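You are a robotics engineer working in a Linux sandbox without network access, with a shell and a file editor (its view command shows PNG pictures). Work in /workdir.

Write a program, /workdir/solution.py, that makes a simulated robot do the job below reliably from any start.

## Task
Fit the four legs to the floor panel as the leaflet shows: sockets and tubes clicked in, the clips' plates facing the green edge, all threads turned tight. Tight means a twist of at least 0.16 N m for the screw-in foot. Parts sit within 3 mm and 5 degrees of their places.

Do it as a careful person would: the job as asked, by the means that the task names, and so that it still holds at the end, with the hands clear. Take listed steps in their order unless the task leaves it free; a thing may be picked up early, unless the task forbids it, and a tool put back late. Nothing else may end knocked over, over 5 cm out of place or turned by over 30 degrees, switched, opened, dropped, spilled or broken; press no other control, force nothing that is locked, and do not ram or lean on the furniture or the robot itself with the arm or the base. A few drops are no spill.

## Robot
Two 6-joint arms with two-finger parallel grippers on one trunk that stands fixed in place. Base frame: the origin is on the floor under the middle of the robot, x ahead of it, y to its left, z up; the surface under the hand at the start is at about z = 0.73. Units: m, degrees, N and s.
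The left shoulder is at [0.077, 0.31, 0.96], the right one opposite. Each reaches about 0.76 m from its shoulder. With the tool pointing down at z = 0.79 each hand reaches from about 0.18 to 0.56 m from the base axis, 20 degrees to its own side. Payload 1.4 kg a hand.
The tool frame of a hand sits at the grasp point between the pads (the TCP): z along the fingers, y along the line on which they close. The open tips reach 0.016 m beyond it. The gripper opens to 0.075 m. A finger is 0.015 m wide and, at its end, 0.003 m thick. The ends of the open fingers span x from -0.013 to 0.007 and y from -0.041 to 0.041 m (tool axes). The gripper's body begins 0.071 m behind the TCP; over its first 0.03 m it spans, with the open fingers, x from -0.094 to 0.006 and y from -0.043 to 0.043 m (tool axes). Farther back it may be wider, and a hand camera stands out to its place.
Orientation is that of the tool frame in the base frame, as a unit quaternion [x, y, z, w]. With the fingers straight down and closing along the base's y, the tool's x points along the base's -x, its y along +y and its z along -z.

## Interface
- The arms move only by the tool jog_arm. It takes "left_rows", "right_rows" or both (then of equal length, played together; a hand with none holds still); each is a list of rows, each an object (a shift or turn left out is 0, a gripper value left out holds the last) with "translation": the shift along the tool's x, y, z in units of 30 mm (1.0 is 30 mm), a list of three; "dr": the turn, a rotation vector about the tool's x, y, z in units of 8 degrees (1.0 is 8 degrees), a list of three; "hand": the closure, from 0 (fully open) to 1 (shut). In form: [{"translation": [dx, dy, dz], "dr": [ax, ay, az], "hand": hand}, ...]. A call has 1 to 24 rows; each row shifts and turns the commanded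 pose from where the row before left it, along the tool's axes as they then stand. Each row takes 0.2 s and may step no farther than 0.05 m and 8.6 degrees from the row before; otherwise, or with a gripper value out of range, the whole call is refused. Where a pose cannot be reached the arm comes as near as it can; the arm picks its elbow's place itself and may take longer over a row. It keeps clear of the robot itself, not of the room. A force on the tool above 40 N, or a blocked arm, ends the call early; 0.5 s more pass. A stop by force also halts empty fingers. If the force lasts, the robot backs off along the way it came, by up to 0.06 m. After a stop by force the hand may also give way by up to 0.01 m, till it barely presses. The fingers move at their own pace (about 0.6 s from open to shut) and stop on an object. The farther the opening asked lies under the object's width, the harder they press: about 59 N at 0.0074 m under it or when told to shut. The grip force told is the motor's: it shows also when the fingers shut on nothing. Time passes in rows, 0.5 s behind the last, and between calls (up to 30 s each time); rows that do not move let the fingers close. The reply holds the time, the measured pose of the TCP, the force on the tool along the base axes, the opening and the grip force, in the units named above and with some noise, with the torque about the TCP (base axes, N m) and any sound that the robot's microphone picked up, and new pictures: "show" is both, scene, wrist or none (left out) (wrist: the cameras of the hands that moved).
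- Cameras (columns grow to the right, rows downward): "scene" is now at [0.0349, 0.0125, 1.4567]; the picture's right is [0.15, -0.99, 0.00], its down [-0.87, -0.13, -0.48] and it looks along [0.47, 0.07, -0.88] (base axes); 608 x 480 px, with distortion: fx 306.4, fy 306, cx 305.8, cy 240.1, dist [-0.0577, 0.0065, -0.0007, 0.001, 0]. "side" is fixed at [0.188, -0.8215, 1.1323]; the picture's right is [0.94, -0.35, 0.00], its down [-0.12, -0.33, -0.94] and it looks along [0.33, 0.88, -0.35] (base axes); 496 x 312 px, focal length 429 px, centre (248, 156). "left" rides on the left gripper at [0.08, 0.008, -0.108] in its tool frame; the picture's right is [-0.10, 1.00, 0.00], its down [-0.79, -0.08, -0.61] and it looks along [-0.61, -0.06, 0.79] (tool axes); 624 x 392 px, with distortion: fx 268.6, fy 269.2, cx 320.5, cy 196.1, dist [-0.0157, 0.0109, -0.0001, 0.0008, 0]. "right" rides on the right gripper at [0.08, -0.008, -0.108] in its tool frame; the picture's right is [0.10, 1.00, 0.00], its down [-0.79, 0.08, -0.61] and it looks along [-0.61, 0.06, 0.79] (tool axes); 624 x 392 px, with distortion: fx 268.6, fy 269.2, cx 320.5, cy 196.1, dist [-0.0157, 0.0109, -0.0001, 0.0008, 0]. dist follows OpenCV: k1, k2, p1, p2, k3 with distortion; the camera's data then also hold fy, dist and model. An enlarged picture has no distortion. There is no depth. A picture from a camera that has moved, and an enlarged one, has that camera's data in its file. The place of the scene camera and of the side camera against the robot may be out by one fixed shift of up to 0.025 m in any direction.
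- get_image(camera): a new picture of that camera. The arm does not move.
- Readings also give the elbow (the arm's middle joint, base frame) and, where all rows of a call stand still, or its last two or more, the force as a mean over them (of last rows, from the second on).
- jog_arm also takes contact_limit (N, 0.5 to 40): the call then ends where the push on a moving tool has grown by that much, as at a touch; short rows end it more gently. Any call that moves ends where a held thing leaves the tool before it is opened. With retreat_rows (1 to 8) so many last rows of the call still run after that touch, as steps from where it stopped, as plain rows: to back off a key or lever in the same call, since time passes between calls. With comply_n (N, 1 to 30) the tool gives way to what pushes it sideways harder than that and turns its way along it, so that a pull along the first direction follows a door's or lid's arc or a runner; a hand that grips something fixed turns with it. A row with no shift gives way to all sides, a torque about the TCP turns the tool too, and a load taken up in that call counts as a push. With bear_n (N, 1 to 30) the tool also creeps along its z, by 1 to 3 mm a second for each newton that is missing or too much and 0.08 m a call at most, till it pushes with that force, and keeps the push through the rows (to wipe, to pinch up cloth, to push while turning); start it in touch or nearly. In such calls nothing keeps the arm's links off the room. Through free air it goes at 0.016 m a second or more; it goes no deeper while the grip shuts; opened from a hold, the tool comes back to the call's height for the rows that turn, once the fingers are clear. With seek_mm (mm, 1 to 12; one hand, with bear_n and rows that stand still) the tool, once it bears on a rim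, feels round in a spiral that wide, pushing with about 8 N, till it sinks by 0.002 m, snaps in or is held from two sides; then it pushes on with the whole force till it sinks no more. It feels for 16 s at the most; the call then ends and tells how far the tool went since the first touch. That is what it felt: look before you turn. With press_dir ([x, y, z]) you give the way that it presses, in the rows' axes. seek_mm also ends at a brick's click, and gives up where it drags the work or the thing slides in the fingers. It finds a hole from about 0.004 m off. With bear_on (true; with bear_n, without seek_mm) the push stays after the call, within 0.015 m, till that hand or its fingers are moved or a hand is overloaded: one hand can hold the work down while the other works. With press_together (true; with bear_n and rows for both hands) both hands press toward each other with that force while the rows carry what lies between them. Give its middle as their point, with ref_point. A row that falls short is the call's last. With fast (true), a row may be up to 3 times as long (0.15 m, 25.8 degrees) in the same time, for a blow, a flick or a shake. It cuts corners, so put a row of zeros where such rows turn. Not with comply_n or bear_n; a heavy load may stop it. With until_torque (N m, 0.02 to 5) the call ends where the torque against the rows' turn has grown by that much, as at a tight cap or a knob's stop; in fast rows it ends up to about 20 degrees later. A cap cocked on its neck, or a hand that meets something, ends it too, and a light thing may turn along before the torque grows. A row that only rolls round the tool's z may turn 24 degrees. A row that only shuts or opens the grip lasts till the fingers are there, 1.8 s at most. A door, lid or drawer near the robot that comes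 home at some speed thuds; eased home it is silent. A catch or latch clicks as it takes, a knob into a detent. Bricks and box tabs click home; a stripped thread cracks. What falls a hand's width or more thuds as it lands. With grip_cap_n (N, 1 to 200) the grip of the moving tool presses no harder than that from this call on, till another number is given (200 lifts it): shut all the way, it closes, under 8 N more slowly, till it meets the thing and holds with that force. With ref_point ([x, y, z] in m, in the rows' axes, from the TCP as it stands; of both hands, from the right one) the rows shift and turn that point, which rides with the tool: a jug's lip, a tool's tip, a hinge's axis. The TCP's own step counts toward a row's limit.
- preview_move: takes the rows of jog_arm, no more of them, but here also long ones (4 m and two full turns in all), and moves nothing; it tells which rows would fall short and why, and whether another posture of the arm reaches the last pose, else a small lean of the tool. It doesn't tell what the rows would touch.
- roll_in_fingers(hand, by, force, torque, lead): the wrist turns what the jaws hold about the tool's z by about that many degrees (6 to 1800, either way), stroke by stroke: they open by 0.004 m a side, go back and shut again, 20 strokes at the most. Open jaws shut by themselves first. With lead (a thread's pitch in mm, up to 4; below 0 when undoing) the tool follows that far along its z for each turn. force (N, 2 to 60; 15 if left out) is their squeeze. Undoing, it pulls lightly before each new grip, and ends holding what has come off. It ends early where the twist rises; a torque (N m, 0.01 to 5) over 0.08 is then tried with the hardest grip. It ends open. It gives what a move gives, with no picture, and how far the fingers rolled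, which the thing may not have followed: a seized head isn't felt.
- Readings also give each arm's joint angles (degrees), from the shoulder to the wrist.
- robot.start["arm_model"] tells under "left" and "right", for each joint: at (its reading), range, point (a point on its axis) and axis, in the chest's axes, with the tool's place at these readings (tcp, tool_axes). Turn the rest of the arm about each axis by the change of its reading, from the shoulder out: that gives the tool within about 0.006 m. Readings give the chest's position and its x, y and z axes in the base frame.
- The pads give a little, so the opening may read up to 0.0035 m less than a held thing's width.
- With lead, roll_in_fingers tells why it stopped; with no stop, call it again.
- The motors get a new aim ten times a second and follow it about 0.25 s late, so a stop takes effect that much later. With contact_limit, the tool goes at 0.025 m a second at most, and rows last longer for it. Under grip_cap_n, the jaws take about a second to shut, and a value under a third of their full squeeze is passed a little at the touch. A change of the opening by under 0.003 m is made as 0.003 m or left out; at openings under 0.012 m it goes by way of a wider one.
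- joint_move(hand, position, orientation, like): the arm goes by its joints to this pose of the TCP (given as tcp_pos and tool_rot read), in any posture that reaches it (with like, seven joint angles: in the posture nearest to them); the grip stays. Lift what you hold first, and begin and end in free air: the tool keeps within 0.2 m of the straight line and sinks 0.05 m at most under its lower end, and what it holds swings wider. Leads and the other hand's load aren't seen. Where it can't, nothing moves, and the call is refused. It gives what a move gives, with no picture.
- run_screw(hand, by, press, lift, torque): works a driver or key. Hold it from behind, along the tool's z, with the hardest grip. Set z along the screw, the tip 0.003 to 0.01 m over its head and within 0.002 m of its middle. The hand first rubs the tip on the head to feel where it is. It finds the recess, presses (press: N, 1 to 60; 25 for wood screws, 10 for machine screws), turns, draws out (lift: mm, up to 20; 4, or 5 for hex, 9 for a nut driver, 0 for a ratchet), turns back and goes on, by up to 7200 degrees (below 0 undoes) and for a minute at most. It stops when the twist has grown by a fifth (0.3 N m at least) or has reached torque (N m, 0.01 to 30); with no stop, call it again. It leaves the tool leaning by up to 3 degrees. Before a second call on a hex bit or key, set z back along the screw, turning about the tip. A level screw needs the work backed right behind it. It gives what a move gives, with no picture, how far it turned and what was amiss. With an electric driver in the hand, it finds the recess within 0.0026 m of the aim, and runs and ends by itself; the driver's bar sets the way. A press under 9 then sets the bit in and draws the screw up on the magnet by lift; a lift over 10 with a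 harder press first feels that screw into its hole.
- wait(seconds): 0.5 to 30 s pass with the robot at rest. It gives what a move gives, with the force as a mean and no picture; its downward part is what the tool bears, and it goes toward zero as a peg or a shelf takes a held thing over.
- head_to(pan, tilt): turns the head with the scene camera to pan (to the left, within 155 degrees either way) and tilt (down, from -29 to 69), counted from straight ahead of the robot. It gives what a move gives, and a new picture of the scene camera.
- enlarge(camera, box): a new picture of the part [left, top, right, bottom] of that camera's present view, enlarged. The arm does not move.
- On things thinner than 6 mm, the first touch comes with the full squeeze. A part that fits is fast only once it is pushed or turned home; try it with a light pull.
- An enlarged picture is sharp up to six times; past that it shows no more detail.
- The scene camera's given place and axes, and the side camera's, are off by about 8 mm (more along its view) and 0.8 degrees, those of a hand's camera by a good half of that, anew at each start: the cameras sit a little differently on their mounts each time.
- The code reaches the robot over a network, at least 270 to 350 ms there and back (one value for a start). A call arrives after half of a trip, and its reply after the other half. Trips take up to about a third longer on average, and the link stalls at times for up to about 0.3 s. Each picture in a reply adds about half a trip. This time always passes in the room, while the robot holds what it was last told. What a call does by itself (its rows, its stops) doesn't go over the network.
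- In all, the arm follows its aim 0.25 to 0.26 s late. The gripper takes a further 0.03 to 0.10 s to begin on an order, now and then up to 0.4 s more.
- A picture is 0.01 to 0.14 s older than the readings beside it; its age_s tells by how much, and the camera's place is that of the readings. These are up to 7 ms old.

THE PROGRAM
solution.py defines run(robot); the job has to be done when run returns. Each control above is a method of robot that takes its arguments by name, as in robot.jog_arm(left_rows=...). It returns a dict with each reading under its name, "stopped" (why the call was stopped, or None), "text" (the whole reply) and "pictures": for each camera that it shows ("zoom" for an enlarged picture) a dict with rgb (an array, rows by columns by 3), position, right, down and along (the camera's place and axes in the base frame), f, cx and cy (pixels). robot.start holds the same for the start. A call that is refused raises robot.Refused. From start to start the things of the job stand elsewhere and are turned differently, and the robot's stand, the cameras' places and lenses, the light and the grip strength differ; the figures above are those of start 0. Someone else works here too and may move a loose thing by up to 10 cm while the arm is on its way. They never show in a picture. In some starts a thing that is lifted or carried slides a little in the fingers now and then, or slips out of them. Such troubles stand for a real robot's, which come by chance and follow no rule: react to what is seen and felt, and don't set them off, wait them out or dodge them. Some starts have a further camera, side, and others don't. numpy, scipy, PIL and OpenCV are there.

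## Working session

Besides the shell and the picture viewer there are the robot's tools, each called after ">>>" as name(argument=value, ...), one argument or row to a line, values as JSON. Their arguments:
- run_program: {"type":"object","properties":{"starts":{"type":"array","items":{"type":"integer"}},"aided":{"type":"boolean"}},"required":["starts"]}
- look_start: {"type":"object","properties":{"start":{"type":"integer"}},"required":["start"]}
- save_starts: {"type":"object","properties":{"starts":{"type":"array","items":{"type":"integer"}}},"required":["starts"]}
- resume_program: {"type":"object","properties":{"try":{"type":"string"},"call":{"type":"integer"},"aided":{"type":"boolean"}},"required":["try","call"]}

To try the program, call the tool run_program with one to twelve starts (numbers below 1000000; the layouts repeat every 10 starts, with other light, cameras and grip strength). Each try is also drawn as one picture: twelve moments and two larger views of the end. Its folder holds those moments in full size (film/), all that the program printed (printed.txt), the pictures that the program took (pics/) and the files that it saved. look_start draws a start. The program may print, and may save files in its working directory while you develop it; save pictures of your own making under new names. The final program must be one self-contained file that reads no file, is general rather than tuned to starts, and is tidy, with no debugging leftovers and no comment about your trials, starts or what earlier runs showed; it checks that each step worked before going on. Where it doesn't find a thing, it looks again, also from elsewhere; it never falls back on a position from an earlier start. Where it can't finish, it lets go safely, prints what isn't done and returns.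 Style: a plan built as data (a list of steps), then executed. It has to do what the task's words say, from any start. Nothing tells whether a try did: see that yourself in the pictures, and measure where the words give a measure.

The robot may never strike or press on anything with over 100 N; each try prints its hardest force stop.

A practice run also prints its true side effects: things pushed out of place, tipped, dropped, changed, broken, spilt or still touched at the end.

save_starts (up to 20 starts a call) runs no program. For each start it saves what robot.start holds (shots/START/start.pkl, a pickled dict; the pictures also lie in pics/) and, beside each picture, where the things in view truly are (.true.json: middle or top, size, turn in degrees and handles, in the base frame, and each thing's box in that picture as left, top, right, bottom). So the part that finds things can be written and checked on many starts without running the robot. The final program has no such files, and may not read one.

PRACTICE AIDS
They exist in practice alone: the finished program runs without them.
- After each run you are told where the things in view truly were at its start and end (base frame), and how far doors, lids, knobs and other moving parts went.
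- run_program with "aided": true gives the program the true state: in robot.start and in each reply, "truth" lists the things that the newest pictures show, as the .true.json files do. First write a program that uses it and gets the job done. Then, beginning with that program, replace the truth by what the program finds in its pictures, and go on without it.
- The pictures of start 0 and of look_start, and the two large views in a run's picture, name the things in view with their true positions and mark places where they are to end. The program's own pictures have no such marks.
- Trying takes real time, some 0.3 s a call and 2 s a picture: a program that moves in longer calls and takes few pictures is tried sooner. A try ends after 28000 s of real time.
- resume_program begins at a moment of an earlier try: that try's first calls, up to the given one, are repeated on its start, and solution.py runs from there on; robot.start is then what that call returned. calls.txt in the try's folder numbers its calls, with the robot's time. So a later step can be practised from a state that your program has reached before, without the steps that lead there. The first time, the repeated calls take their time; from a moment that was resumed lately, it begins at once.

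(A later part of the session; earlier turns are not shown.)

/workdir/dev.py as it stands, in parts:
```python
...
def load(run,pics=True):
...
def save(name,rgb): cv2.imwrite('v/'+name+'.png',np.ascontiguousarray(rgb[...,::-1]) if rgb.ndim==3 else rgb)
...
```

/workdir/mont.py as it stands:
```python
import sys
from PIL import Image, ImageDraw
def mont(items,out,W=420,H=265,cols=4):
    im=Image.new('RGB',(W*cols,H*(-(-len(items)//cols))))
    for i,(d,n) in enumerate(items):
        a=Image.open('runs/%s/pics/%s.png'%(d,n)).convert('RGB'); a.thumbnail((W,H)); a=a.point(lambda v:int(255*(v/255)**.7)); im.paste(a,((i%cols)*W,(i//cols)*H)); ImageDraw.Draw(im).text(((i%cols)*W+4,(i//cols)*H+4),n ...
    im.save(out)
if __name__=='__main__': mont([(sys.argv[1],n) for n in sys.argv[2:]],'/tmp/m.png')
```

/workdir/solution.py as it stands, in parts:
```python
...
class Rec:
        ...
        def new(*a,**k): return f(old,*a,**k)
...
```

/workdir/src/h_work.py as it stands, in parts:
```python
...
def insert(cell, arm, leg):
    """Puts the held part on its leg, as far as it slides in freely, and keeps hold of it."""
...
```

```bash
cd /workdir; head -12 runs/037_start5454/log.txt | cut -c1-900; ls runs/037_start5454/pics | grep png | sort -n | head -12
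```

```text
   0 1332 START {'stopped': None, 'time': 1331.8, 'left_tcp_pos': [0.5013, 0.1552, 0.8759], 'left_tool_rot': [0.153, 0.983, -0.003, 0.1], 'left_wrist_force': [7.1, -2.5, 0.6], 'left_mean force': [7.89, -2.8, 0.5], 'left_torque': [0.2, 0.06, 0.09], 'left_width': 0.0456, 'left_gripper_force': 25.2, 'left_joint angles': [18.7, 45.7, 0.0, 63.7, 59.2, 91.6, 0.7], 'left_elbow': [0.2581, 0.233, 1.1441], "left joints allow a turn about the tool's z of": [120.0, -120.0]}
   1 1332 TRUTH {'c3': (-177, -199, 807, 26, 4), 't3': (-180, -193, 823, -41, 3), 'f3': (-30, -186, 867, -178, 3), 't4': (-36, 11, 812, -153, 3), 'f4': (-36, 13, 860, 1, 3)} []
   3 1334   W l r8 turn 45 w 9.7 g 0.0 F [-0.1, 0.1, 0.0] seen     stopped in row 1 (left hand): the held thing left the tool; the commanded pose is now the measured one
   4 1336   W l r3 turn 0 w 63.6 g 0.1 F [0.1, -0.5, 1.2] seen     
   5 1339   W l r6 turn 0 w 63.6 g 0.0 F [-0.7, -1.6, -2.8] seen     
   6 1341   W l r6 turn 0 w 63.6 g 0.1 F [5.9, -1.7, 1.9] seen     
   8 1341 STEP 0 find the kit and learn where the hands are cpu 2 rss 114
  22 1348     head 0 58 0.63/613 0.25/134 panel (-113.9 -96.8) 2.8
  38 1356     head 14 52 0.63/614 0.14/170 panel (-112.8 -98.2) 2.0
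  54 1368     head -14 64 0.63/612 0.22/170 panel (-110.6 -98.0) 1.5
  54 1368 TROUBLE Trouble('the panel is not to be made out') survey < set_up < f < execute
  54 1368 STEP 0 find the kit and learn where the hands are cpu 5 rss 306
710_scene.png
711_left.png
712_scene.png
713_scene.png
714_scene.png
715_scene.png
716_left.png
717_right.png
720_scene.png
721_scene.png
722_zoom.png
723_zoom.png
```

```bash
cd /workdir; cat runs/037_start5454/calls.txt | sed -n '645,656p'; python - <<'E'
import sys; sys.path.insert(0,'/workdir')
from mont import mont
mont([('037_start5454',n) for n in ('710_scene','711_left','712_scene','713_scene')],'/tmp/m.png',W=760,H=600,cols=2)
from dev import *
for n,nm,k,r in load('037_start5454',False)[:5]:
    print(n,nm,r.get('time'),r.get('left_width'),r.get('left_gripper_force'),r.get('left_tcp_pos'),r.get('left_wrist_force'),r.get('heard'),{c:p.get('age_s') for c,p in r['pictures'].items()})
    print('   ',[(t['name'][-6:],t['centre'],t['yaw'],t.get('tilt')) for t in r.get('truth',[]) if 'clip' in t['name'] or 'foot' in t['name'] or 'panel' in t['name']])
E
```

```text
645 1320.0 s jog_arm
646 1321.7 s jog_arm
647 1326.3 s jog_arm
648 1328.8 s jog_arm
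649 1331.8 s jog_arm
650 1332.7 s get_image
651 1333.2 s get_image
652 1334.2 s jog_arm
653 1336.3 s jog_arm
654 1338.6 s jog_arm
655 1340.8 s jog_arm
656 1341.5 s get_image
0 start 1331.8 0.0456 25.2 [0.5013, 0.1552, 0.8759] [7.1, -2.5, 0.6] None {}
    [('h clip', [0.351, -0.044, 0.792], -88.0, 0), ('h clip', [0.347, 0.156, 0.792], -88.0, 0), ('n foot', [0.509, -0.041, 0.854], -179.0, 0), ('n foot', [0.301, -0.326, 0.758], -169.0, 0), ('n foot', [0.505, 0.159, 0.858], 60.0, 0), ('n foot', [0.489, -0.447, 0.749], 24.0, 180), (' panel', [0.423, 0.057, 0.748], -89.0, 0)]
1 get_image None None None None None None {'scene': 0.118}
    [('h clip', [0.248, -0.139, 0.807], 26.0, 4), ('h clip', [0.558, -0.372, 0.778], 90.0, 56), ('n foot', [0.395, -0.126, 0.867], -178.0, 3), ('n foot', [0.301, -0.326, 0.758], -169.0, 0), ('n foot', [0.389, 0.073, 0.86], 1.0, 3), ('n foot', [0.489, -0.447, 0.749], 24.0, 180)]
2 get_image None None None None None None {'left': 0.104}
    []
3 jog_arm 1334.2 0.0097 0.0 [0.5057, 0.1283, 0.8885] [-0.1, 0.1, 0.0] None {'scene': 0.115}
    []
4 jog_arm 1336.3 0.0636 0.1 [0.5056, 0.1279, 0.8886] [0.1, -0.5, 1.2] None {'scene': 0.115}
    []
```

View /tmp/m.png

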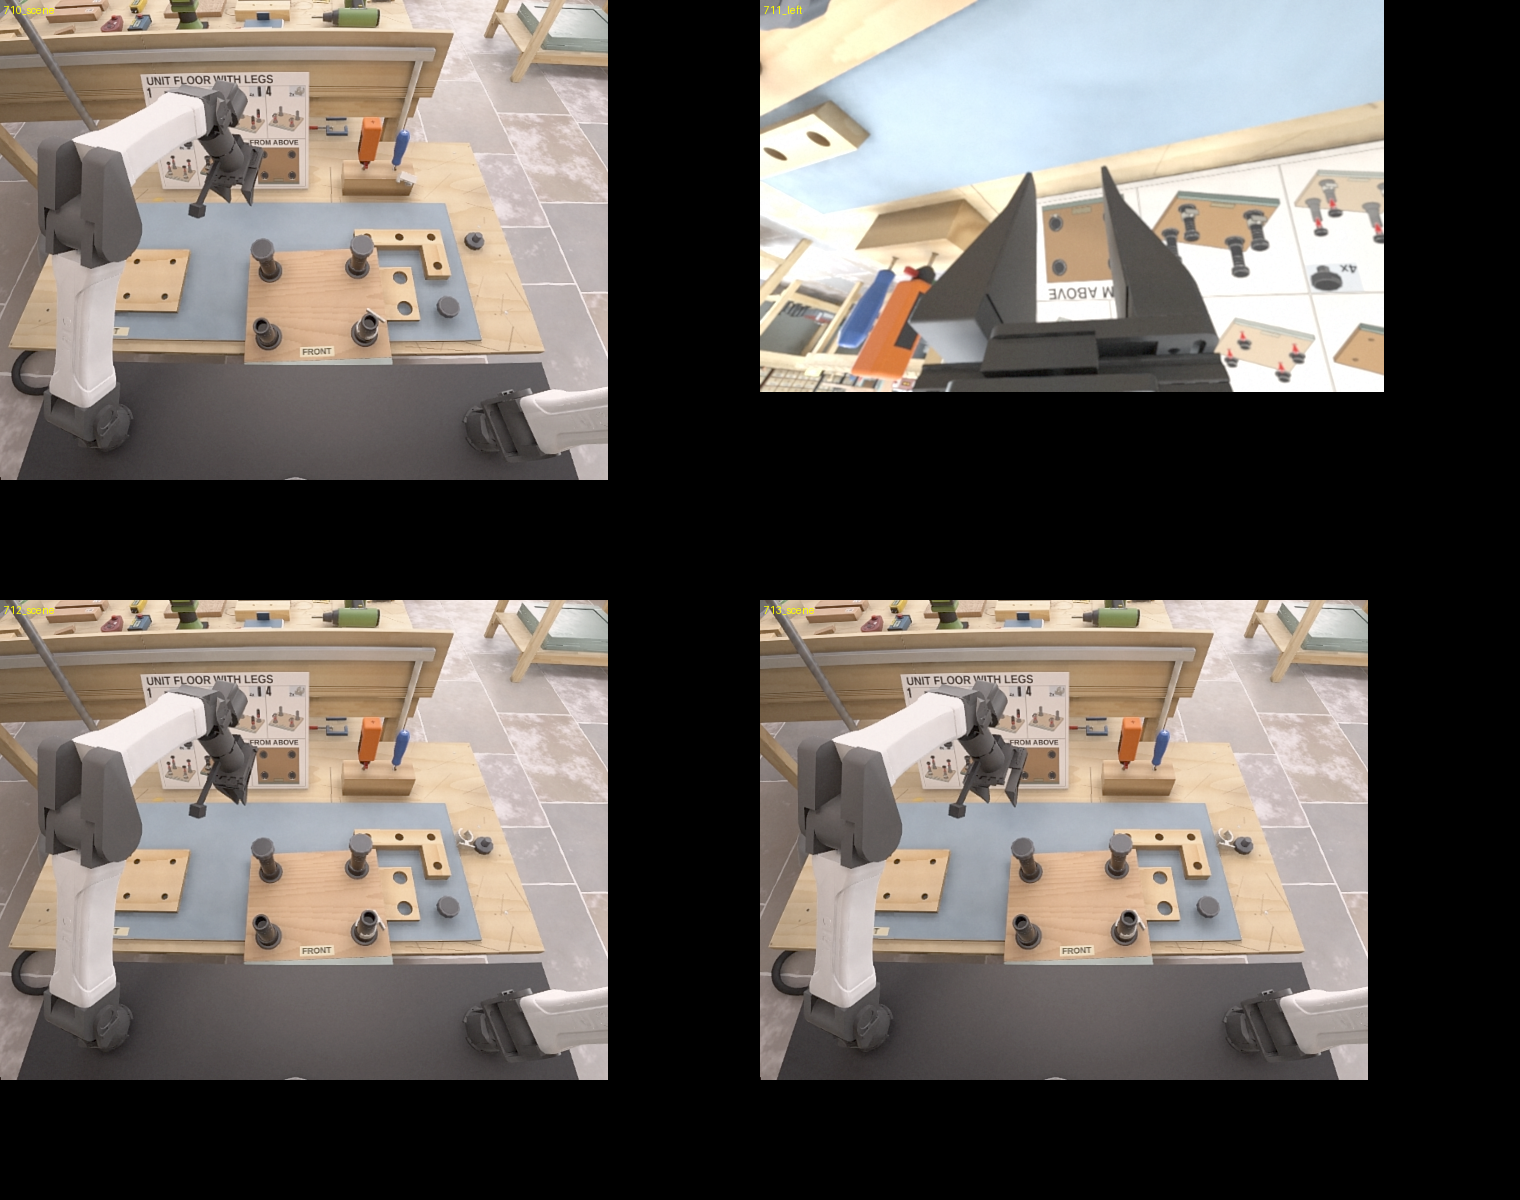

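```bash
cd /workdir; cp data/solution_v6.py solution.py; cmp solution.py runs/036_start5010/solution.py && echo identical; python - <<'E'
from PIL import Image
import glob
im=Image.new('RGB',(1500,3*300))
for i,s in enumerate((5010,5121,5232,5343,5565,5676,5787,5898,5909)):
    f=sorted(glob.glob('/workdir/runs/036_start%d/pics/*_scene.png'%s),key=lambda n:int(n.split('/')[-1].split('_')[0]))[-1]
    im.paste(Image.open(f).convert('RGB').crop((110,130,510,370)).resize((500,300),Image.LANCZOS),((i%3)*500,(i//3)*300))
im.save('/tmp/m.png')
E
```

```text
identical
```

View /tmp/m.png

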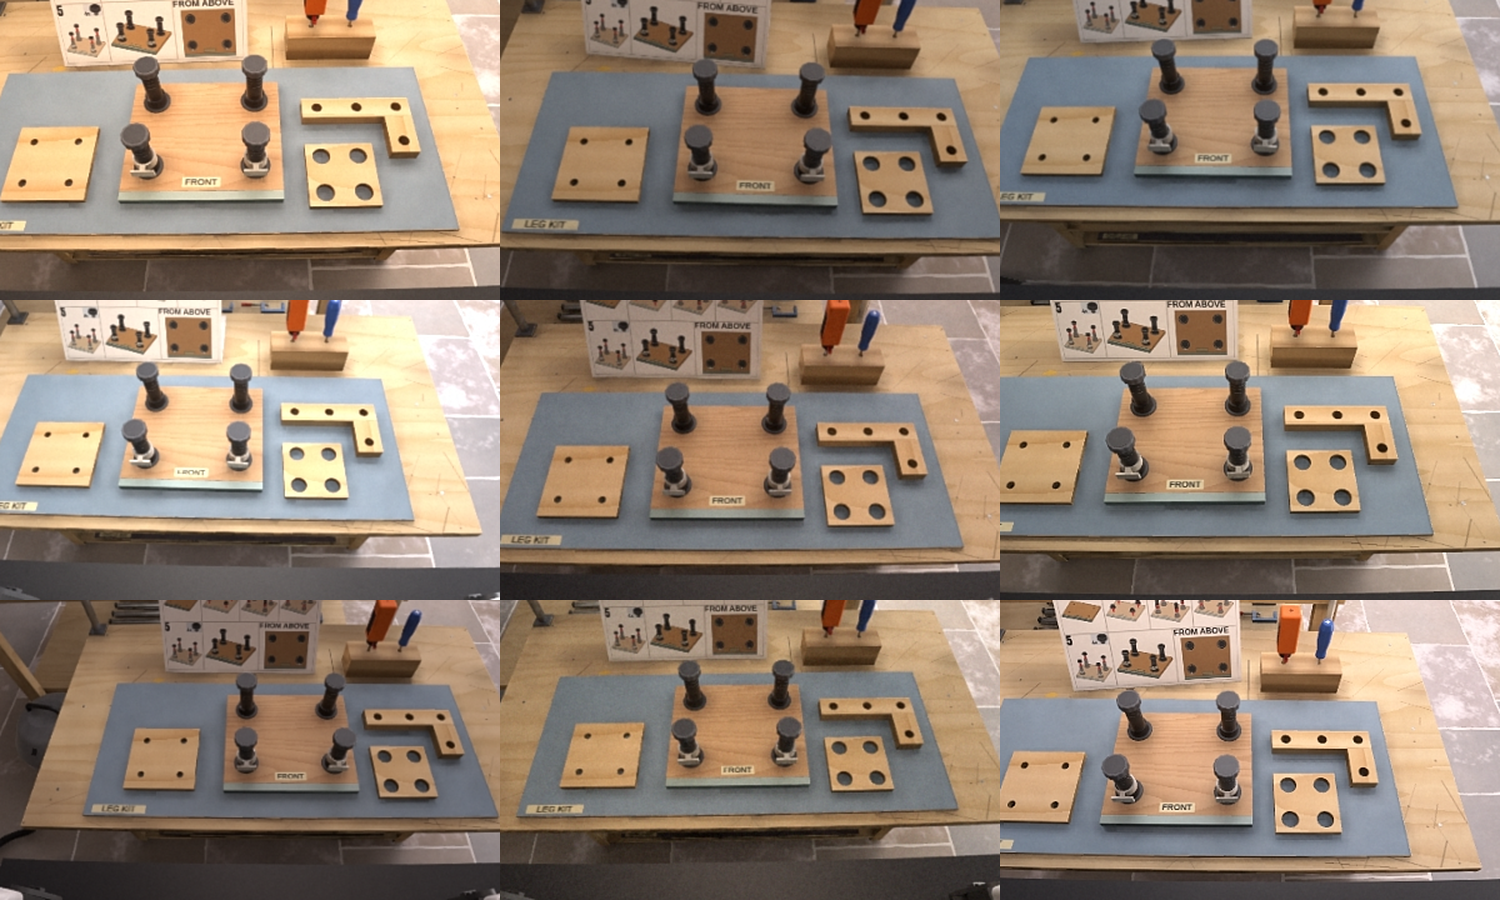

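>>> run_program(
  starts=[6100,6211,6322,6433,6544,6655,6766,6877,6988,6099],
)

```text
start 6100: the program ran to its end; ended at 1889 s after 876 calls; force stops 0; side effects: none; picture: runs/038_start6100/film.png
truly, at the start (base frame, m): plinth clip middle [0.548, 0.525, 0.748], turned -30.0 degrees; plinth clip middle [0.54, 0.411, 0.748], turned 80.0 degrees; leg socket middle [0.313, 0.47, 0.758], turned 45.0 degrees; leg tube middle [0.311, -0.254, 0.755], turned 59.0 degrees; screw-in foot middle [0.607, -0.288, 0.758], turned 6.0 degrees; leg socket middle [0.443, 0.547, 0.757], turned 16.0 degrees; leg tube middle [0.47, -0.36, 0.753], turned -77.0 degrees; screw-in foot middle [0.481, -0.151, 0.76], turned 19.0 degrees; leg socket middle [0.552, 0.335, 0.757], turned 29.0 degrees; leg tube middle [0.474, -0.223, 0.786], turned 79.0 degrees; screw-in foot middle [0.615, -0.158, 0.758], turned -42.0 degrees; leg socket middle [0.424, 0.312, 0.758], turned -166.0 degrees; leg tube middle [0.311, -0.006, 0.755], turned 15.0 degrees; screw-in foot middle [0.292, -0.107, 0.758], turned -24.0 degrees; leg kit board middle [0.475, 0.11, 0.747], turned -90.0 degrees; unit floor panel middle [0.476, 0.11, 0.748], turned -90.0 degrees
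truly, at the end (base frame, m): plinth clip middle [0.403, 0.011, 0.792], turned -89.0 degrees; plinth clip middle [0.403, 0.211, 0.792], turned -90.0 degrees; leg socket middle [0.409, 0.21, 0.765], turned 42.0 degrees; leg tube middle [0.41, 0.01, 0.809], turned 144.0 degrees; screw-in foot middle [0.41, 0.01, 0.854], turned 47.0 degrees; leg socket middle [0.559, 0.211, 0.765], turned -31.0 degrees; leg tube middle [0.409, 0.21, 0.809], turned -78.0 degrees; screw-in foot middle [0.559, 0.211, 0.854], turned 155.0 degrees; leg socket middle [0.41, 0.01, 0.765], turned -11.0 degrees; leg tube middle [0.56, 0.011, 0.809], turned 129.0 degrees; screw-in foot middle [0.409, 0.21, 0.854], turned -1.0 degrees; leg socket middle [0.56, 0.011, 0.765], turned 168.0 degrees; leg tube middle [0.559, 0.211, 0.809], turned -101.0 degrees; screw-in foot middle [0.56, 0.011, 0.854], turned 16.0 degrees
truly, parts that move: way bar (green end pushed in: it drives in; red: o slides from -5 (shut) to 5 (open) mm: 5 at the start, 5 to 5 on the way, 5 at the end; electric cross screwdriver shaft turns from 0 (shut) to 360 (open) degrees: -0 at the start, -0 to -0 on the way, -0 at the end
All four legs are fitted.

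start 6211: the program ran to its end; ended at 1915 s after 895 calls; force stops 0; side effects: none; picture: runs/038_start6211/film.png
truly, at the start (base frame, m): plinth clip middle [0.593, 0.348, 0.748], turned -61.0 degrees; plinth clip middle [0.528, 0.166, 0.748], turned 126.0 degrees; leg socket middle [0.509, 0.372, 0.757], turned 93.0 degrees; leg tube middle [0.39, -0.434, 0.755], turned 163.0 degrees; screw-in foot middle [0.321, -0.413, 0.758], turned 86.0 degrees; leg socket middle [0.361, 0.158, 0.758], turned -83.0 degrees; leg tube middle [0.485, -0.256, 0.755], turned 168.0 degrees; screw-in foot middle [0.432, -0.334, 0.758], turned -159.0 degrees; leg socket middle [0.298, 0.312, 0.757], turned 123.0 degrees; leg tube middle [0.581, -0.481, 0.755], turned 85.0 degrees; screw-in foot middle [0.463, -0.473, 0.759], turned -44.0 degrees; leg socket middle [0.344, 0.393, 0.757], turned -177.0 degrees; leg tube middle [0.643, -0.368, 0.755], turned 43.0 degrees; screw-in foot middle [0.633, -0.277, 0.758], turned 147.0 degrees
truly, at the end (base frame, m): plinth clip middle [0.402, -0.142, 0.792], turned -91.0 degrees; plinth clip middle [0.403, 0.059, 0.792], turned -91.0 degrees; leg socket middle [0.561, 0.057, 0.765], turned 58.0 degrees; leg tube middle [0.558, -0.143, 0.809], turned -99.0 degrees; screw-in foot middle [0.408, -0.141, 0.854], turned 134.0 degrees; leg socket middle [0.558, -0.143, 0.765], turned -49.0 degrees; leg tube middle [0.561, 0.057, 0.809], turned -176.0 degrees; screw-in foot middle [0.411, 0.059, 0.854], turned -105.0 degrees; leg socket middle [0.411, 0.059, 0.765], turned 83.0 degrees; leg tube middle [0.408, -0.141, 0.809], turned -60.0 degrees; screw-in foot middle [0.558, -0.143, 0.854], turned 44.0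 degrees; leg socket middle [0.408, -0.141, 0.765], turned 148.0 degrees; leg tube middle [0.411, 0.059, 0.809], turned -171.0 degrees; screw-in foot middle [0.561, 0.057, 0.854], turned 180.0 degrees
truly, parts that move: way bar (green end pushed in: it drives in; red: o slides from -5 (shut) to 5 (open) mm: 5 at the start, 5 to 5 on the way, 5 at the end; electric cross screwdriver shaft turns from 0 (shut) to 360 (open) degrees: -0 at the start, -0 to -0 on the way, -0 at the end
While trying to click in the socket of leg 3: a socket is no longer where it was.
All four legs are fitted.

start 6322: the program ran to its end; ended at 1910 s after 954 calls; force stops 0; side effects: none; picture: runs/038_start6322/film.png
truly, at the start (base frame, m): plinth clip middle [0.636, 0.397, 0.748], turned -3.0 degrees; plinth clip middle [0.707, 0.329, 0.748], turned -3.0 degrees; leg socket middle [0.499, 0.461, 0.758], turned 10.0 degrees; leg tube middle [0.359, 0.122, 0.755], turned 16.0 degrees; screw-in foot middle [0.344, -0.122, 0.758], turned -130.0 degrees; leg socket middle [0.426, 0.249, 0.758], turned -1.0 degrees; leg tube middle [0.661, -0.291, 0.755], turned 2.0 degrees; screw-in foot middle [0.494, -0.411, 0.749], turned 35.0 degrees; leg socket middle [0.345, 0.416, 0.757], turned -127.0 degrees; leg tube middle [0.381, -0.301, 0.755], turned 94.0 degrees; screw-in foot middle [0.617, -0.356, 0.762], turned -72.0 degrees; leg socket middle [0.528, 0.252, 0.758], turned 107.0 degrees; leg tube middle [0.397, -0.349, 0.755], turned 88.0 degrees; screw-in foot middle [0.53, -0.172, 0.76], turned 162.0 degrees; leg kit board middle [0.525, 0.06, 0.747], turned -90.0 degrees; unit floor panel middle [0.526, 0.06, 0.748], turned -90.0 degrees
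truly, at the end (base frame, m): plinth clip middle [0.453, -0.042, 0.792], turned -92.0 degrees; plinth clip middle [0.454, 0.159, 0.792], turned -90.0 degrees; leg socket middle [0.46, -0.041, 0.765], turned -66.0 degrees; leg tube middle [0.61, 0.159, 0.809], turned -128.0 degrees; screw-in foot middle [0.61, 0.159, 0.854], turned -90.0 degrees; leg socket middle [0.61, -0.041, 0.765], turned -22.0 degrees; leg tube middle [0.46, 0.159, 0.809], turned 157.0 degrees; screw-in foot middle [0.61, -0.041, 0.854], turned 74.0 degrees; leg socket middle [0.46, 0.159, 0.765], turned -157.0 degrees; leg tube middle [0.61, -0.041, 0.809], turned 139.0 degrees; screw-in foot middle [0.46, 0.159, 0.854], turned -35.0 degrees; leg socket middle [0.61, 0.159, 0.765], turned 155.0 degrees; leg tube middle [0.46, -0.041, 0.809], turned 146.0 degrees; screw-in foot middle [0.46, -0.041, 0.854], turned 86.0 degrees
truly, parts that move: way bar (green end pushed in: it drives in; red: o slides from -5 (shut) to 5 (open) mm: 5 at the start, 5 to 5 on the way, 5 at the end
All four legs are fitted.

start 6433: the program ran to its end; ended at 1756 s after 853 calls; force stops 0; side effects: none; picture: runs/038_start6433/film.png
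truly, at the start (base frame, m): plinth clip middle [0.577, 0.494, 0.748], turned 9.0 degrees; plinth clip middle [0.39, 0.533, 0.748], turned 134.0 degrees; leg socket middle [0.334, 0.458, 0.758], turned -2.0 degrees; leg tube middle [0.299, -0.101, 0.755], turned -32.0 degrees; screw-in foot middle [0.621, -0.29, 0.758], turned 72.0 degrees; leg socket middle [0.38, 0.36, 0.76], turned -90.0 degrees; leg tube middle [0.4, -0.336, 0.755], turned 49.0 degrees; screw-in foot middle [0.47, -0.105, 0.758], turned -43.0 degrees; leg socket middle [0.47, 0.45, 0.76], turned -90.0 degrees; leg tube middle [0.295, 0.039, 0.755], turned -54.0 degrees; screw-in foot middle [0.402, -0.274, 0.758], turned -170.0 degrees; leg socket middle [0.462, 0.307, 0.758], turned -69.0 degrees; leg tube middle [0.594, -0.158, 0.755], turned 154.0 degrees; screw-in foot middle [0.322, -0.269, 0.758], turned 93.0 degrees; unit floor panel middle [0.476, 0.11, 0.748], turned -90.0 degrees; leg kit board middle [0.475, 0.11, 0.747], turned -90.0 degrees
truly, at the end (base frame, m): plinth clip middle [0.403, 0.006, 0.792], turned -88.0 degrees; plinth clip middle [0.399, 0.206, 0.792], turned -88.0 degrees; leg socket middle [0.407, 0.206, 0.765], turned -42.0 degrees; leg tube middle [0.41, 0.006, 0.809], turned -71.0 degrees; screw-in foot middle [0.407, 0.206, 0.854], turned 113.0 degrees; leg socket middle [0.557, 0.209, 0.765], turned -109.0 degrees; leg tube middle [0.56, 0.009, 0.809], turned 142.0 degrees; screw-in foot middle [0.56, 0.009, 0.854], turned -58.0 degrees; leg socket middle [0.41, 0.006, 0.765], turned -158.0 degrees; leg tube middle [0.557, 0.209, 0.809], turned -123.0 degrees; screw-in foot middle [0.41, 0.006, 0.854], turned -135.0 degrees; leg socket middle [0.56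, 0.009, 0.765], turned -40.0 degrees; leg tube middle [0.407, 0.206, 0.809], turned -169.0 degrees; screw-in foot middle [0.557, 0.209, 0.854], turned 149.0 degrees
truly, parts that move: way bar (green end pushed in: it drives in; red: o slides from -5 (shut) to 5 (open) mm: 5 at the start, 5 to 5 on the way, 5 at the end
All four legs are fitted.

start 6544: the program ran to its end; ended at 1681 s after 815 calls; force stops 0; side effects: none; picture: runs/038_start6544/film.png
truly, at the start (base frame, m): plinth clip middle [0.579, 0.376, 0.748], turned -3.0 degrees; plinth clip middle [0.609, 0.092, 0.748], turned -115.0 degrees; leg socket middle [0.28, 0.289, 0.758], turned 148.0 degrees; leg tube middle [0.439, -0.163, 0.786], turned -69.0 degrees; screw-in foot middle [0.564, -0.216, 0.758], turned 175.0 degrees; leg socket middle [0.504, 0.279, 0.757], turned -49.0 degrees; leg tube middle [0.439, -0.229, 0.755], turned -177.0 degrees; screw-in foot middle [0.301, -0.326, 0.758], turned -169.0 degrees; leg socket middle [0.386, 0.253, 0.758], turned -159.0 degrees; leg tube middle [0.541, -0.152, 0.755], turned 160.0 degrees; screw-in foot middle [0.244, -0.101, 0.758], turned -155.0 degrees; leg socket middle [0.386, 0.496, 0.757], turned -66.0 degrees; leg tube middle [0.604, -0.025, 0.755], turned -155.0 degrees; screw-in foot middle [0.49, -0.447, 0.749], turned 24.0 degrees; unit floor panel middle [0.426, 0.06, 0.748], turned -90.0 degrees; leg kit board middle [0.425, 0.06, 0.747], turned -90.0 degrees
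truly, at the end (base frame, m): plinth clip middle [0.355, -0.039, 0.792], turned -91.0 degrees; plinth clip middle [0.356, 0.161, 0.792], turned -90.0 degrees; leg socket middle [0.363, 0.161, 0.765], turned 105.0 degrees; leg tube middle [0.511, -0.041, 0.809], turned -65.0 degrees; screw-in foot middle [0.511, -0.041, 0.854], turned -166.0 degrees; leg socket middle [0.361, -0.039, 0.765], turned -89.0 degrees; leg tube middle [0.363, 0.161, 0.809], turned -78.0 degrees; screw-in foot middle [0.361, -0.039, 0.854], turned -120.0 degrees; leg socket middle [0.511, -0.041, 0.765], turned -129.0 degrees; leg tube middle [0.361, -0.039, 0.809], turned -42.0 degrees; screw-in foot middle [0.513, 0.159, 0.854], turned -81.0 degrees; leg socket middle [0.513, 0.159, 0.765], turned -116.0 degrees; leg tube middle [0.513, 0.159, 0.809], turned -155.0 degrees; screw-in foot middle [0.363, 0.161, 0.854], turned 8.0 degrees
truly, parts that move: way bar (green end pushed in: it drives in; red: o slides from -5 (shut) to 5 (open) mm: 5 at the start, 5 to 5 on the way, 5 at the end; electric cross screwdriver shaft turns from 0 (shut) to 360 (open) degrees: -0 at the start, -0 to -0 on the way, -0 at the end
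All four legs are fitted.

start 6655: the program ran to its end; ended at 1761 s after 854 calls; force stops 0; side effects: none; picture: runs/038_start6655/film.png
truly, at the start (base frame, m): plinth clip middle [0.558, 0.422, 0.748], turned 162.0 degrees; plinth clip middle [0.421, 0.437, 0.748], turned -14.0 degrees; leg socket middle [0.279, 0.412, 0.758], turned -158.0 degrees; leg tube middle [0.239, -0.27, 0.755], turned -15.0 degrees; screw-in foot middle [0.598, -0.291, 0.758], turned 82.0 degrees; leg socket middle [0.542, 0.232, 0.757], turned 115.0 degrees; leg tube middle [0.447, -0.441, 0.755], turned 54.0 degrees; screw-in foot middle [0.351, -0.348, 0.757], turned 26.0 degrees; leg socket middle [0.251, 0.292, 0.757], turned -128.0 degrees; leg tube middle [0.559, -0.416, 0.755], turned 56.0 degrees; screw-in foot middle [0.263, -0.346, 0.758], turned -158.0 degrees; leg socket middle [0.466, 0.213, 0.758], turned 179.0 degrees; leg tube middle [0.438, -0.205, 0.755], turned -173.0 degrees; screw-in foot middle [0.38, -0.442, 0.758], turned -14.0 degrees; leg kit board middle [0.425, 0.01, 0.747], turned -90.0 degrees; unit floor panel middle [0.426, 0.01, 0.748], turned -90.0 degrees
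truly, at the end (base frame, m): plinth clip middle [0.356, 0.111, 0.792], turned -92.0 degrees; plinth clip middle [0.354, -0.09, 0.792], turned -93.0 degrees; leg socket middle [0.36, -0.09, 0.765], turned 61.0 degrees; leg tube middle [0.512, 0.109, 0.809], turned 155.0 degrees; screw-in foot middle [0.512, 0.109, 0.854], turned 112.0 degrees; leg socket middle [0.512, 0.109, 0.765], turned 96.0 degrees; leg tube middle [0.362, 0.11, 0.809], turned 95.0 degrees; screw-in foot middle [0.362, 0.11, 0.854], turned -35.0 degrees; leg socket middle [0.362, 0.11, 0.765], turned -153.0 degrees; leg tube middle [0.36, -0.09, 0.809], turned 70.0 degrees; screw-in foot middle [0.36, -0.09, 0.854], turned -108.0 degrees; leg socket middle [0.51, -0.091, 0.765], turned 134.0 degrees; leg tube middle [0.51, -0.091, 0.809], turned -120.0 degrees; screw-in foot middle [0.51, -0.091, 0.854], turned 41.0 degrees
truly, parts that move: way bar (green end pushed in: it drives in; red: o slides from -5 (shut) to 5 (open) mm: 5 at the start, 5 to 5 on the way, 5 at the end; electric cross screwdriver shaft turns from 0 (shut) to 360 (open) degrees: -0 at the start, -0 to -0 on the way, -0 at the end
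While trying to click in the socket of leg 1: the left arm cannot reach that far.
All four legs are fitted.

start 6766: the program ran to its end; ended at 2160 s after 1027 calls; force stops 0; side effects: none; picture: runs/038_start6766/film.png
truly, at the start (base frame, m): plinth clip middle [0.546, 0.524, 0.748], turned 63.0 degrees; plinth clip middle [0.661, 0.188, 0.748], turned -61.0 degrees; leg socket middle [0.289, 0.23, 0.757], turned -93.0 degrees; leg tube middle [0.596, -0.166, 0.755], turned -70.0 degrees; screw-in foot middle [0.305, -0.273, 0.758], turned -63.0 degrees; leg socket middle [0.296, 0.339, 0.757], turned 8.0 degrees; leg tube middle [0.381, -0.323, 0.755], turned 107.0 degrees; screw-in foot middle [0.488, -0.223, 0.757], turned -51.0 degrees; leg socket middle [0.379, 0.539, 0.757], turned -111.0 degrees; leg tube middle [0.636, -0.27, 0.755], turned -32.0 degrees; screw-in foot middle [0.576, -0.366, 0.75], turned -173.0 degrees; leg socket middle [0.63, 0.475, 0.757], turned 22.0 degrees; leg tube middle [0.299, -0.103, 0.755], turned 8.0 degrees; screw-in foot middle [0.455, -0.425, 0.749], turned 14.0 degrees; unit floor panel middle [0.476, 0.11, 0.748], turned -90.0 degrees; leg kit board middle [0.475, 0.11, 0.747], turned -90.0 degrees
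truly, at the end (base frame, m): plinth clip middle [0.408, 0.213, 0.792], turned -92.0 degrees; plinth clip middle [0.402, 0.013, 0.792], turned -92.0 degrees; leg socket middle [0.566, 0.207, 0.765], turned -49.0 degrees; leg tube middle [0.408, 0.013, 0.809], turned -84.0 degrees; screw-in foot middle [0.558, 0.007, 0.854], turned -25.0 degrees; leg socket middle [0.408, 0.013, 0.765], turned -53.0 degrees; leg tube middle [0.566, 0.207, 0.809], turned -173.0 degrees; screw-in foot middle [0.408, 0.013, 0.854], turned -146.0 degrees; leg socket middle [0.558, 0.007, 0.765], turned 154.0 degrees; leg tube middle [0.416, 0.213, 0.809], turned -138.0 degrees; screw-in foot middle [0.566, 0.207, 0.854], turned -67.0 degrees; leg socket middle [0.416, 0.213, 0.765], turned 23.0 degrees; leg tube middle [0.558, 0.007, 0.809], turned -125.0 degrees; screw-in foot middle [0.416, 0.213, 0.854], turned 36.0 degrees
truly, parts that move: way bar (green end pushed in: it drives in; red: o slides from -5 (shut) to 5 (open) mm: 5 at the start, 5 to 5 on the way, 5 at the end; electric cross screwdriver shaft turns from 0 (shut) to 360 (open) degrees: -0 at the start, -0 to -0 on the way, -0 at the end
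While trying to click in the socket of leg 1: a socket is no longer where it was.
While trying to click in the tube of leg 1: the hand has no room for that grasp.
All four legs are fitted.

start 6877: the program ran to its end; ended at 2007 s after 950 calls; force stops 0; side effects: none; picture: runs/038_start6877/film.png
truly, at the start (base frame, m): plinth clip middle [0.568, 0.32, 0.748], turned -86.0 degrees; plinth clip middle [0.658, 0.146, 0.748], turned -27.0 degrees; leg socket middle [0.317, 0.218, 0.758], turned -122.0 degrees; leg tube middle [0.634, -0.482, 0.755], turned -13.0 degrees; screw-in foot middle [0.564, -0.534, 0.758], turned 8.0 degrees; leg socket middle [0.299, 0.309, 0.757], turned 167.0 degrees; leg tube middle [0.354, -0.451, 0.755], turned -160.0 degrees; screw-in foot middle [0.31, -0.306, 0.758], turned 108.0 degrees; leg socket middle [0.548, 0.167, 0.757], turned -18.0 degrees; leg tube middle [0.428, -0.534, 0.755], turned -52.0 degrees; screw-in foot middle [0.607, -0.336, 0.758], turned -65.0 degrees; leg socket middle [0.448, 0.34, 0.757], turned -21.0 degrees; leg tube middle [0.478, -0.416, 0.786], turned 105.0 degrees; screw-in foot middle [0.308, -0.388, 0.758], turned -16.0 degrees; leg kit board middle [0.475, -0.09, 0.747], turned -90.0 degrees; unit floor panel middle [0.476, -0.09, 0.748], turned -90.0 degrees
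truly, at the end (base frame, m): plinth clip middle [0.404, -0.19, 0.792], turned -90.0 degrees; plinth clip middle [0.407, 0.009, 0.792], turned -91.0 degrees; leg socket middle [0.413, 0.009, 0.765], turned 127.0 degrees; leg tube middle [0.413, 0.009, 0.809], turned 175.0 degrees; screw-in foot middle [0.413, 0.009, 0.854], turned 58.0 degrees; leg socket middle [0.561, -0.192, 0.765], turned 161.0 degrees; leg tube middle [0.563, 0.008, 0.809], turned -81.0 degrees; screw-in foot middle [0.411, -0.191, 0.854], turned 110.0 degrees; leg socket middle [0.411, -0.191, 0.765], turned -82.0 degrees; leg tube middle [0.411, -0.191, 0.809], turned -129.0 degrees; screw-in foot middle [0.563, 0.008, 0.854], turned -31.0 degrees; leg socket middle [0.563, 0.008, 0.765], turned -61.0 degrees; leg tube middle [0.561, -0.192, 0.809], turned 130.0 degrees; screw-in foot middle [0.561, -0.192, 0.854], turned 49.0 degrees
truly, parts that move: way bar (green end pushed in: it drives in; red: o slides from -5 (shut) to 5 (open) mm: 5 at the start, 5 to 5 on the way, 5 at the end; electric cross screwdriver shaft turns from 0 (shut) to 360 (open) degrees: -0 at the start, -0 to -0 on the way, -0 at the end
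All four legs are fitted.

start 6988: the program ran to its end; ended at 1845 s after 895 calls; force stops 0; side effects: none; picture: runs/038_start6988/film.png
truly, at the start (base frame, m): plinth clip middle [0.564, 0.353, 0.748], turned -70.0 degrees; plinth clip middle [0.625, 0.219, 0.748], turned 156.0 degrees; leg socket middle [0.315, 0.279, 0.757], turned 92.0 degrees; leg tube middle [0.306, 0.017, 0.755], turned -29.0 degrees; screw-in foot middle [0.535, -0.215, 0.762], turned -90.0 degrees; leg socket middle [0.545, 0.435, 0.757], turned 106.0 degrees; leg tube middle [0.302, -0.094, 0.755], turned 150.0 degrees; screw-in foot middle [0.375, -0.384, 0.758], turned 133.0 degrees; leg socket middle [0.649, 0.341, 0.757], turned -57.0 degrees; leg tube middle [0.488, -0.3, 0.755], turned -179.0 degrees; screw-in foot middle [0.481, -0.512, 0.749], turned 103.0 degrees; leg socket middle [0.302, 0.203, 0.757], turned -87.0 degrees; leg tube middle [0.554, -0.429, 0.755], turned -78.0 degrees; screw-in foot middle [0.616, -0.289, 0.758], turned 165.0 degrees
truly, at the end (base frame, m): plinth clip middle [0.399, -0.088, 0.792], turned -91.0 degrees; plinth clip middle [0.405, 0.112, 0.792], turned -94.0 degrees; leg socket middle [0.406, -0.089, 0.765], turned 80.0 degrees; leg tube middle [0.562, 0.107, 0.809], turned -148.0 degrees; screw-in foot middle [0.406, -0.089, 0.854], turned 142.0 degrees; leg socket middle [0.562, 0.107, 0.765], turned 69.0 degrees; leg tube middle [0.556, -0.093, 0.809], turned 135.0 degrees; screw-in foot middle [0.562, 0.107, 0.854], turned -149.0 degrees; leg socket middle [0.412, 0.111, 0.765], turned -124.0 degrees; leg tube middle [0.412, 0.111, 0.809], turned -171.0 degrees; screw-in foot middle [0.412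, 0.111, 0.854], turned -92.0 degrees; leg socket middle [0.556, -0.093, 0.765], turned -128.0 degrees; leg tube middle [0.406, -0.089, 0.809], turned -80.0 degrees; screw-in foot middle [0.556, -0.093, 0.854], turned -177.0 degrees
truly, parts that move: way bar (green end pushed in: it drives in; red: o slides from -5 (shut) to 5 (open) mm: 5 at the start, 5 to 5 on the way, 5 at the end
While trying to screw in the foot of leg 4 till it is tight: a foot is no longer where it was.
All four legs are fitted.

start 6099: the program ran to its end; ended at 1838 s after 853 calls; force stops 0; side effects: none; picture: runs/038_start6099/film.png
truly, at the start (base frame, m): plinth clip middle [0.565, 0.453, 0.748], turned -68.0 degrees; plinth clip middle [0.249, 0.315, 0.748], turned 130.0 degrees; leg socket middle [0.269, 0.455, 0.758], turned -153.0 degrees; leg tube middle [0.542, -0.264, 0.755], turned 176.0 degrees; screw-in foot middle [0.277, -0.242, 0.758], turned 6.0 degrees; leg socket middle [0.572, 0.35, 0.757], turned 121.0 degrees; leg tube middle [0.505, -0.367, 0.752], turned -73.0 degrees; screw-in foot middle [0.367, -0.349, 0.758], turned -162.0 degrees; leg socket middle [0.419, 0.513, 0.757], turned -173.0 degrees; leg tube middle [0.554, -0.186, 0.755], turned -138.0 degrees; screw-in foot middle [0.598, -0.107, 0.758], turned -12.0 degrees; leg socket middle [0.473, 0.427, 0.758], turned 17.0 degrees; leg tube middle [0.238, -0.03, 0.755], turned -40.0 degrees; screw-in foot middle [0.422, -0.214, 0.758], turned -5.0 degrees; electric cross screwdriver middle [0.679, -0.118, 0.889], turned -90.0 degrees; cross screwdriver middle [0.68, -0.201, 0.831], turned -90.0 degrees
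truly, at the end (base frame, m): plinth clip middle [0.353, 0.011, 0.792], turned -90.0 degrees; plinth clip middle [0.354, 0.211, 0.792], turned -90.0 degrees; leg socket middle [0.36, 0.01, 0.765], turned -124.0 degrees; leg tube middle [0.51, 0.01, 0.809], turned 161.0 degrees; screw-in foot middle [0.51, 0.21, 0.854], turned 34.0 degrees; leg socket middle [0.36, 0.21, 0.765], turned 102.0 degrees; leg tube middle [0.51, 0.21, 0.809], turned -152.0 degrees; screw-in foot middle [0.51, 0.01, 0.854], turned -117.0 degrees; leg socket middle [0.51, 0.21, 0.765], turned 138.0 degrees; leg tube middle [0.36, 0.01, 0.809], turned -112.0 degrees; screw-in foot middle [0.36, 0.21, 0.854], turned 44.0 degrees; leg socket middle [0.51, 0.01, 0.765], turned -25.0 degrees; leg tube middle [0.36, 0.21, 0.809], turned 115.0 degrees; screw-in foot middle [0.36, 0.01, 0.854], turned -5.0 degrees
truly, parts that move: way bar (green end pushed in: it drives in; red: o slides from -5 (shut) to 5 (open) mm: 5 at the start, 5 to 5 on the way, 5 at the end; electric cross screwdriver shaft turns from 0 (shut) to 360 (open) degrees: -0 at the start, -0 to -0 on the way, -0 at the end
All four legs are fitted.
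```

```bash
cd /workdir; cmp solution.py runs/038_start6100/solution.py && cmp solution.py runs/036_start5454/solution.py && echo identical; grep -n "^import\|^from" solution.py; python - <<'E'
from PIL import Image
import glob
im=Image.new('RGB',(1600,3*250))
for i,s in enumerate((6100,6211,6322,6433,6544,6655,6766,6877,6988,6099)):
    f=sorted(glob.glob('/workdir/runs/038_start%d/pics/*_scene.png'%s),key=lambda n:int(n.split('/')[-1].split('_')[0]))[-1]
    im.paste(Image.open(f).convert('RGB').crop((110,120,510,370)),((i%4)*400,(i//4)*250))
im.save('/tmp/m.png')
E
```

```text
identical
8:import contextlib
9:import copy
10:import itertools
11:import re
12:from dataclasses import dataclass
14:import cv2
15:import numpy as np
16:from scipy import ndimage
17:from scipy.spatial.transform import Rotation
```

View /tmp/m.png

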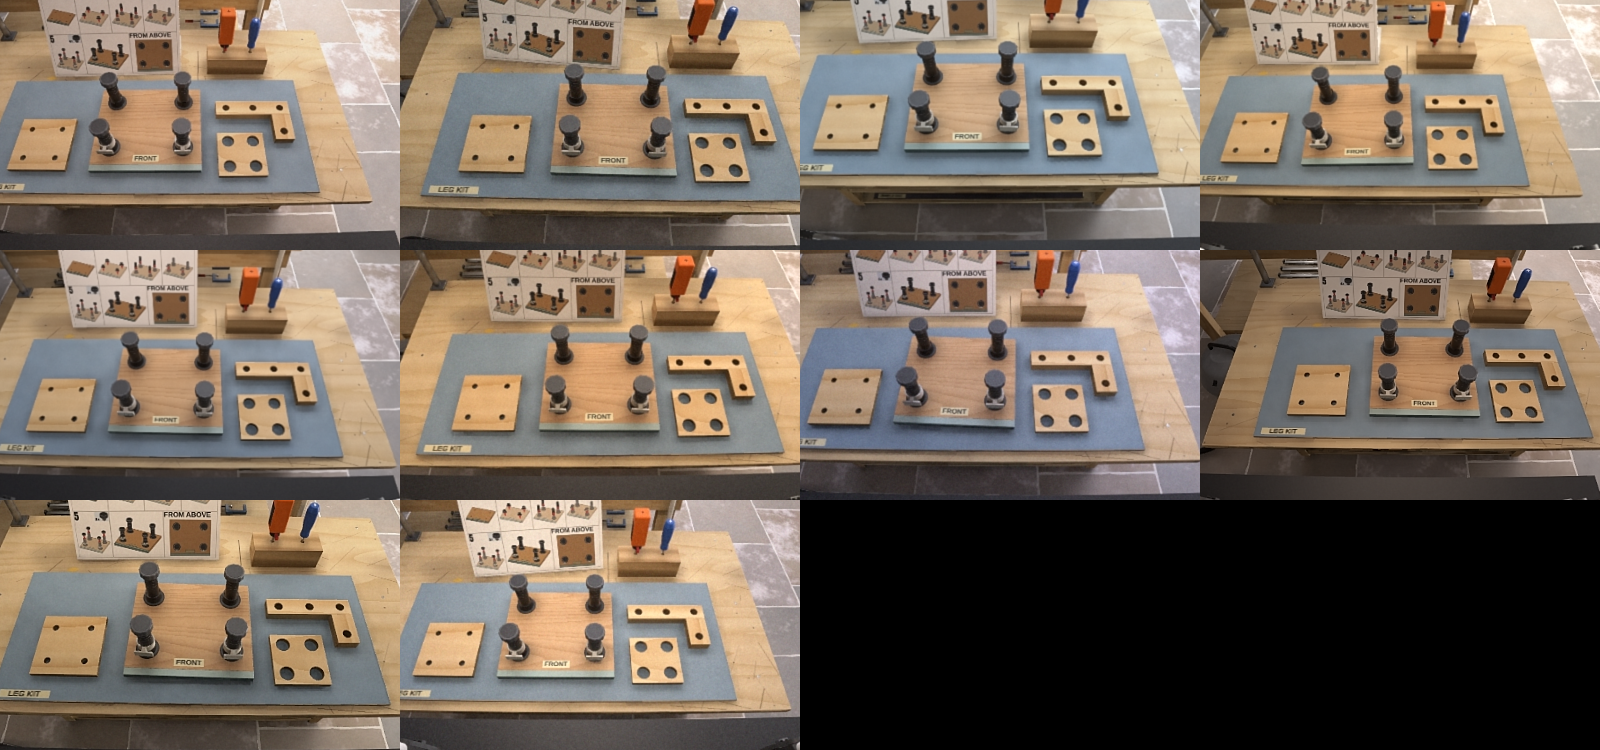

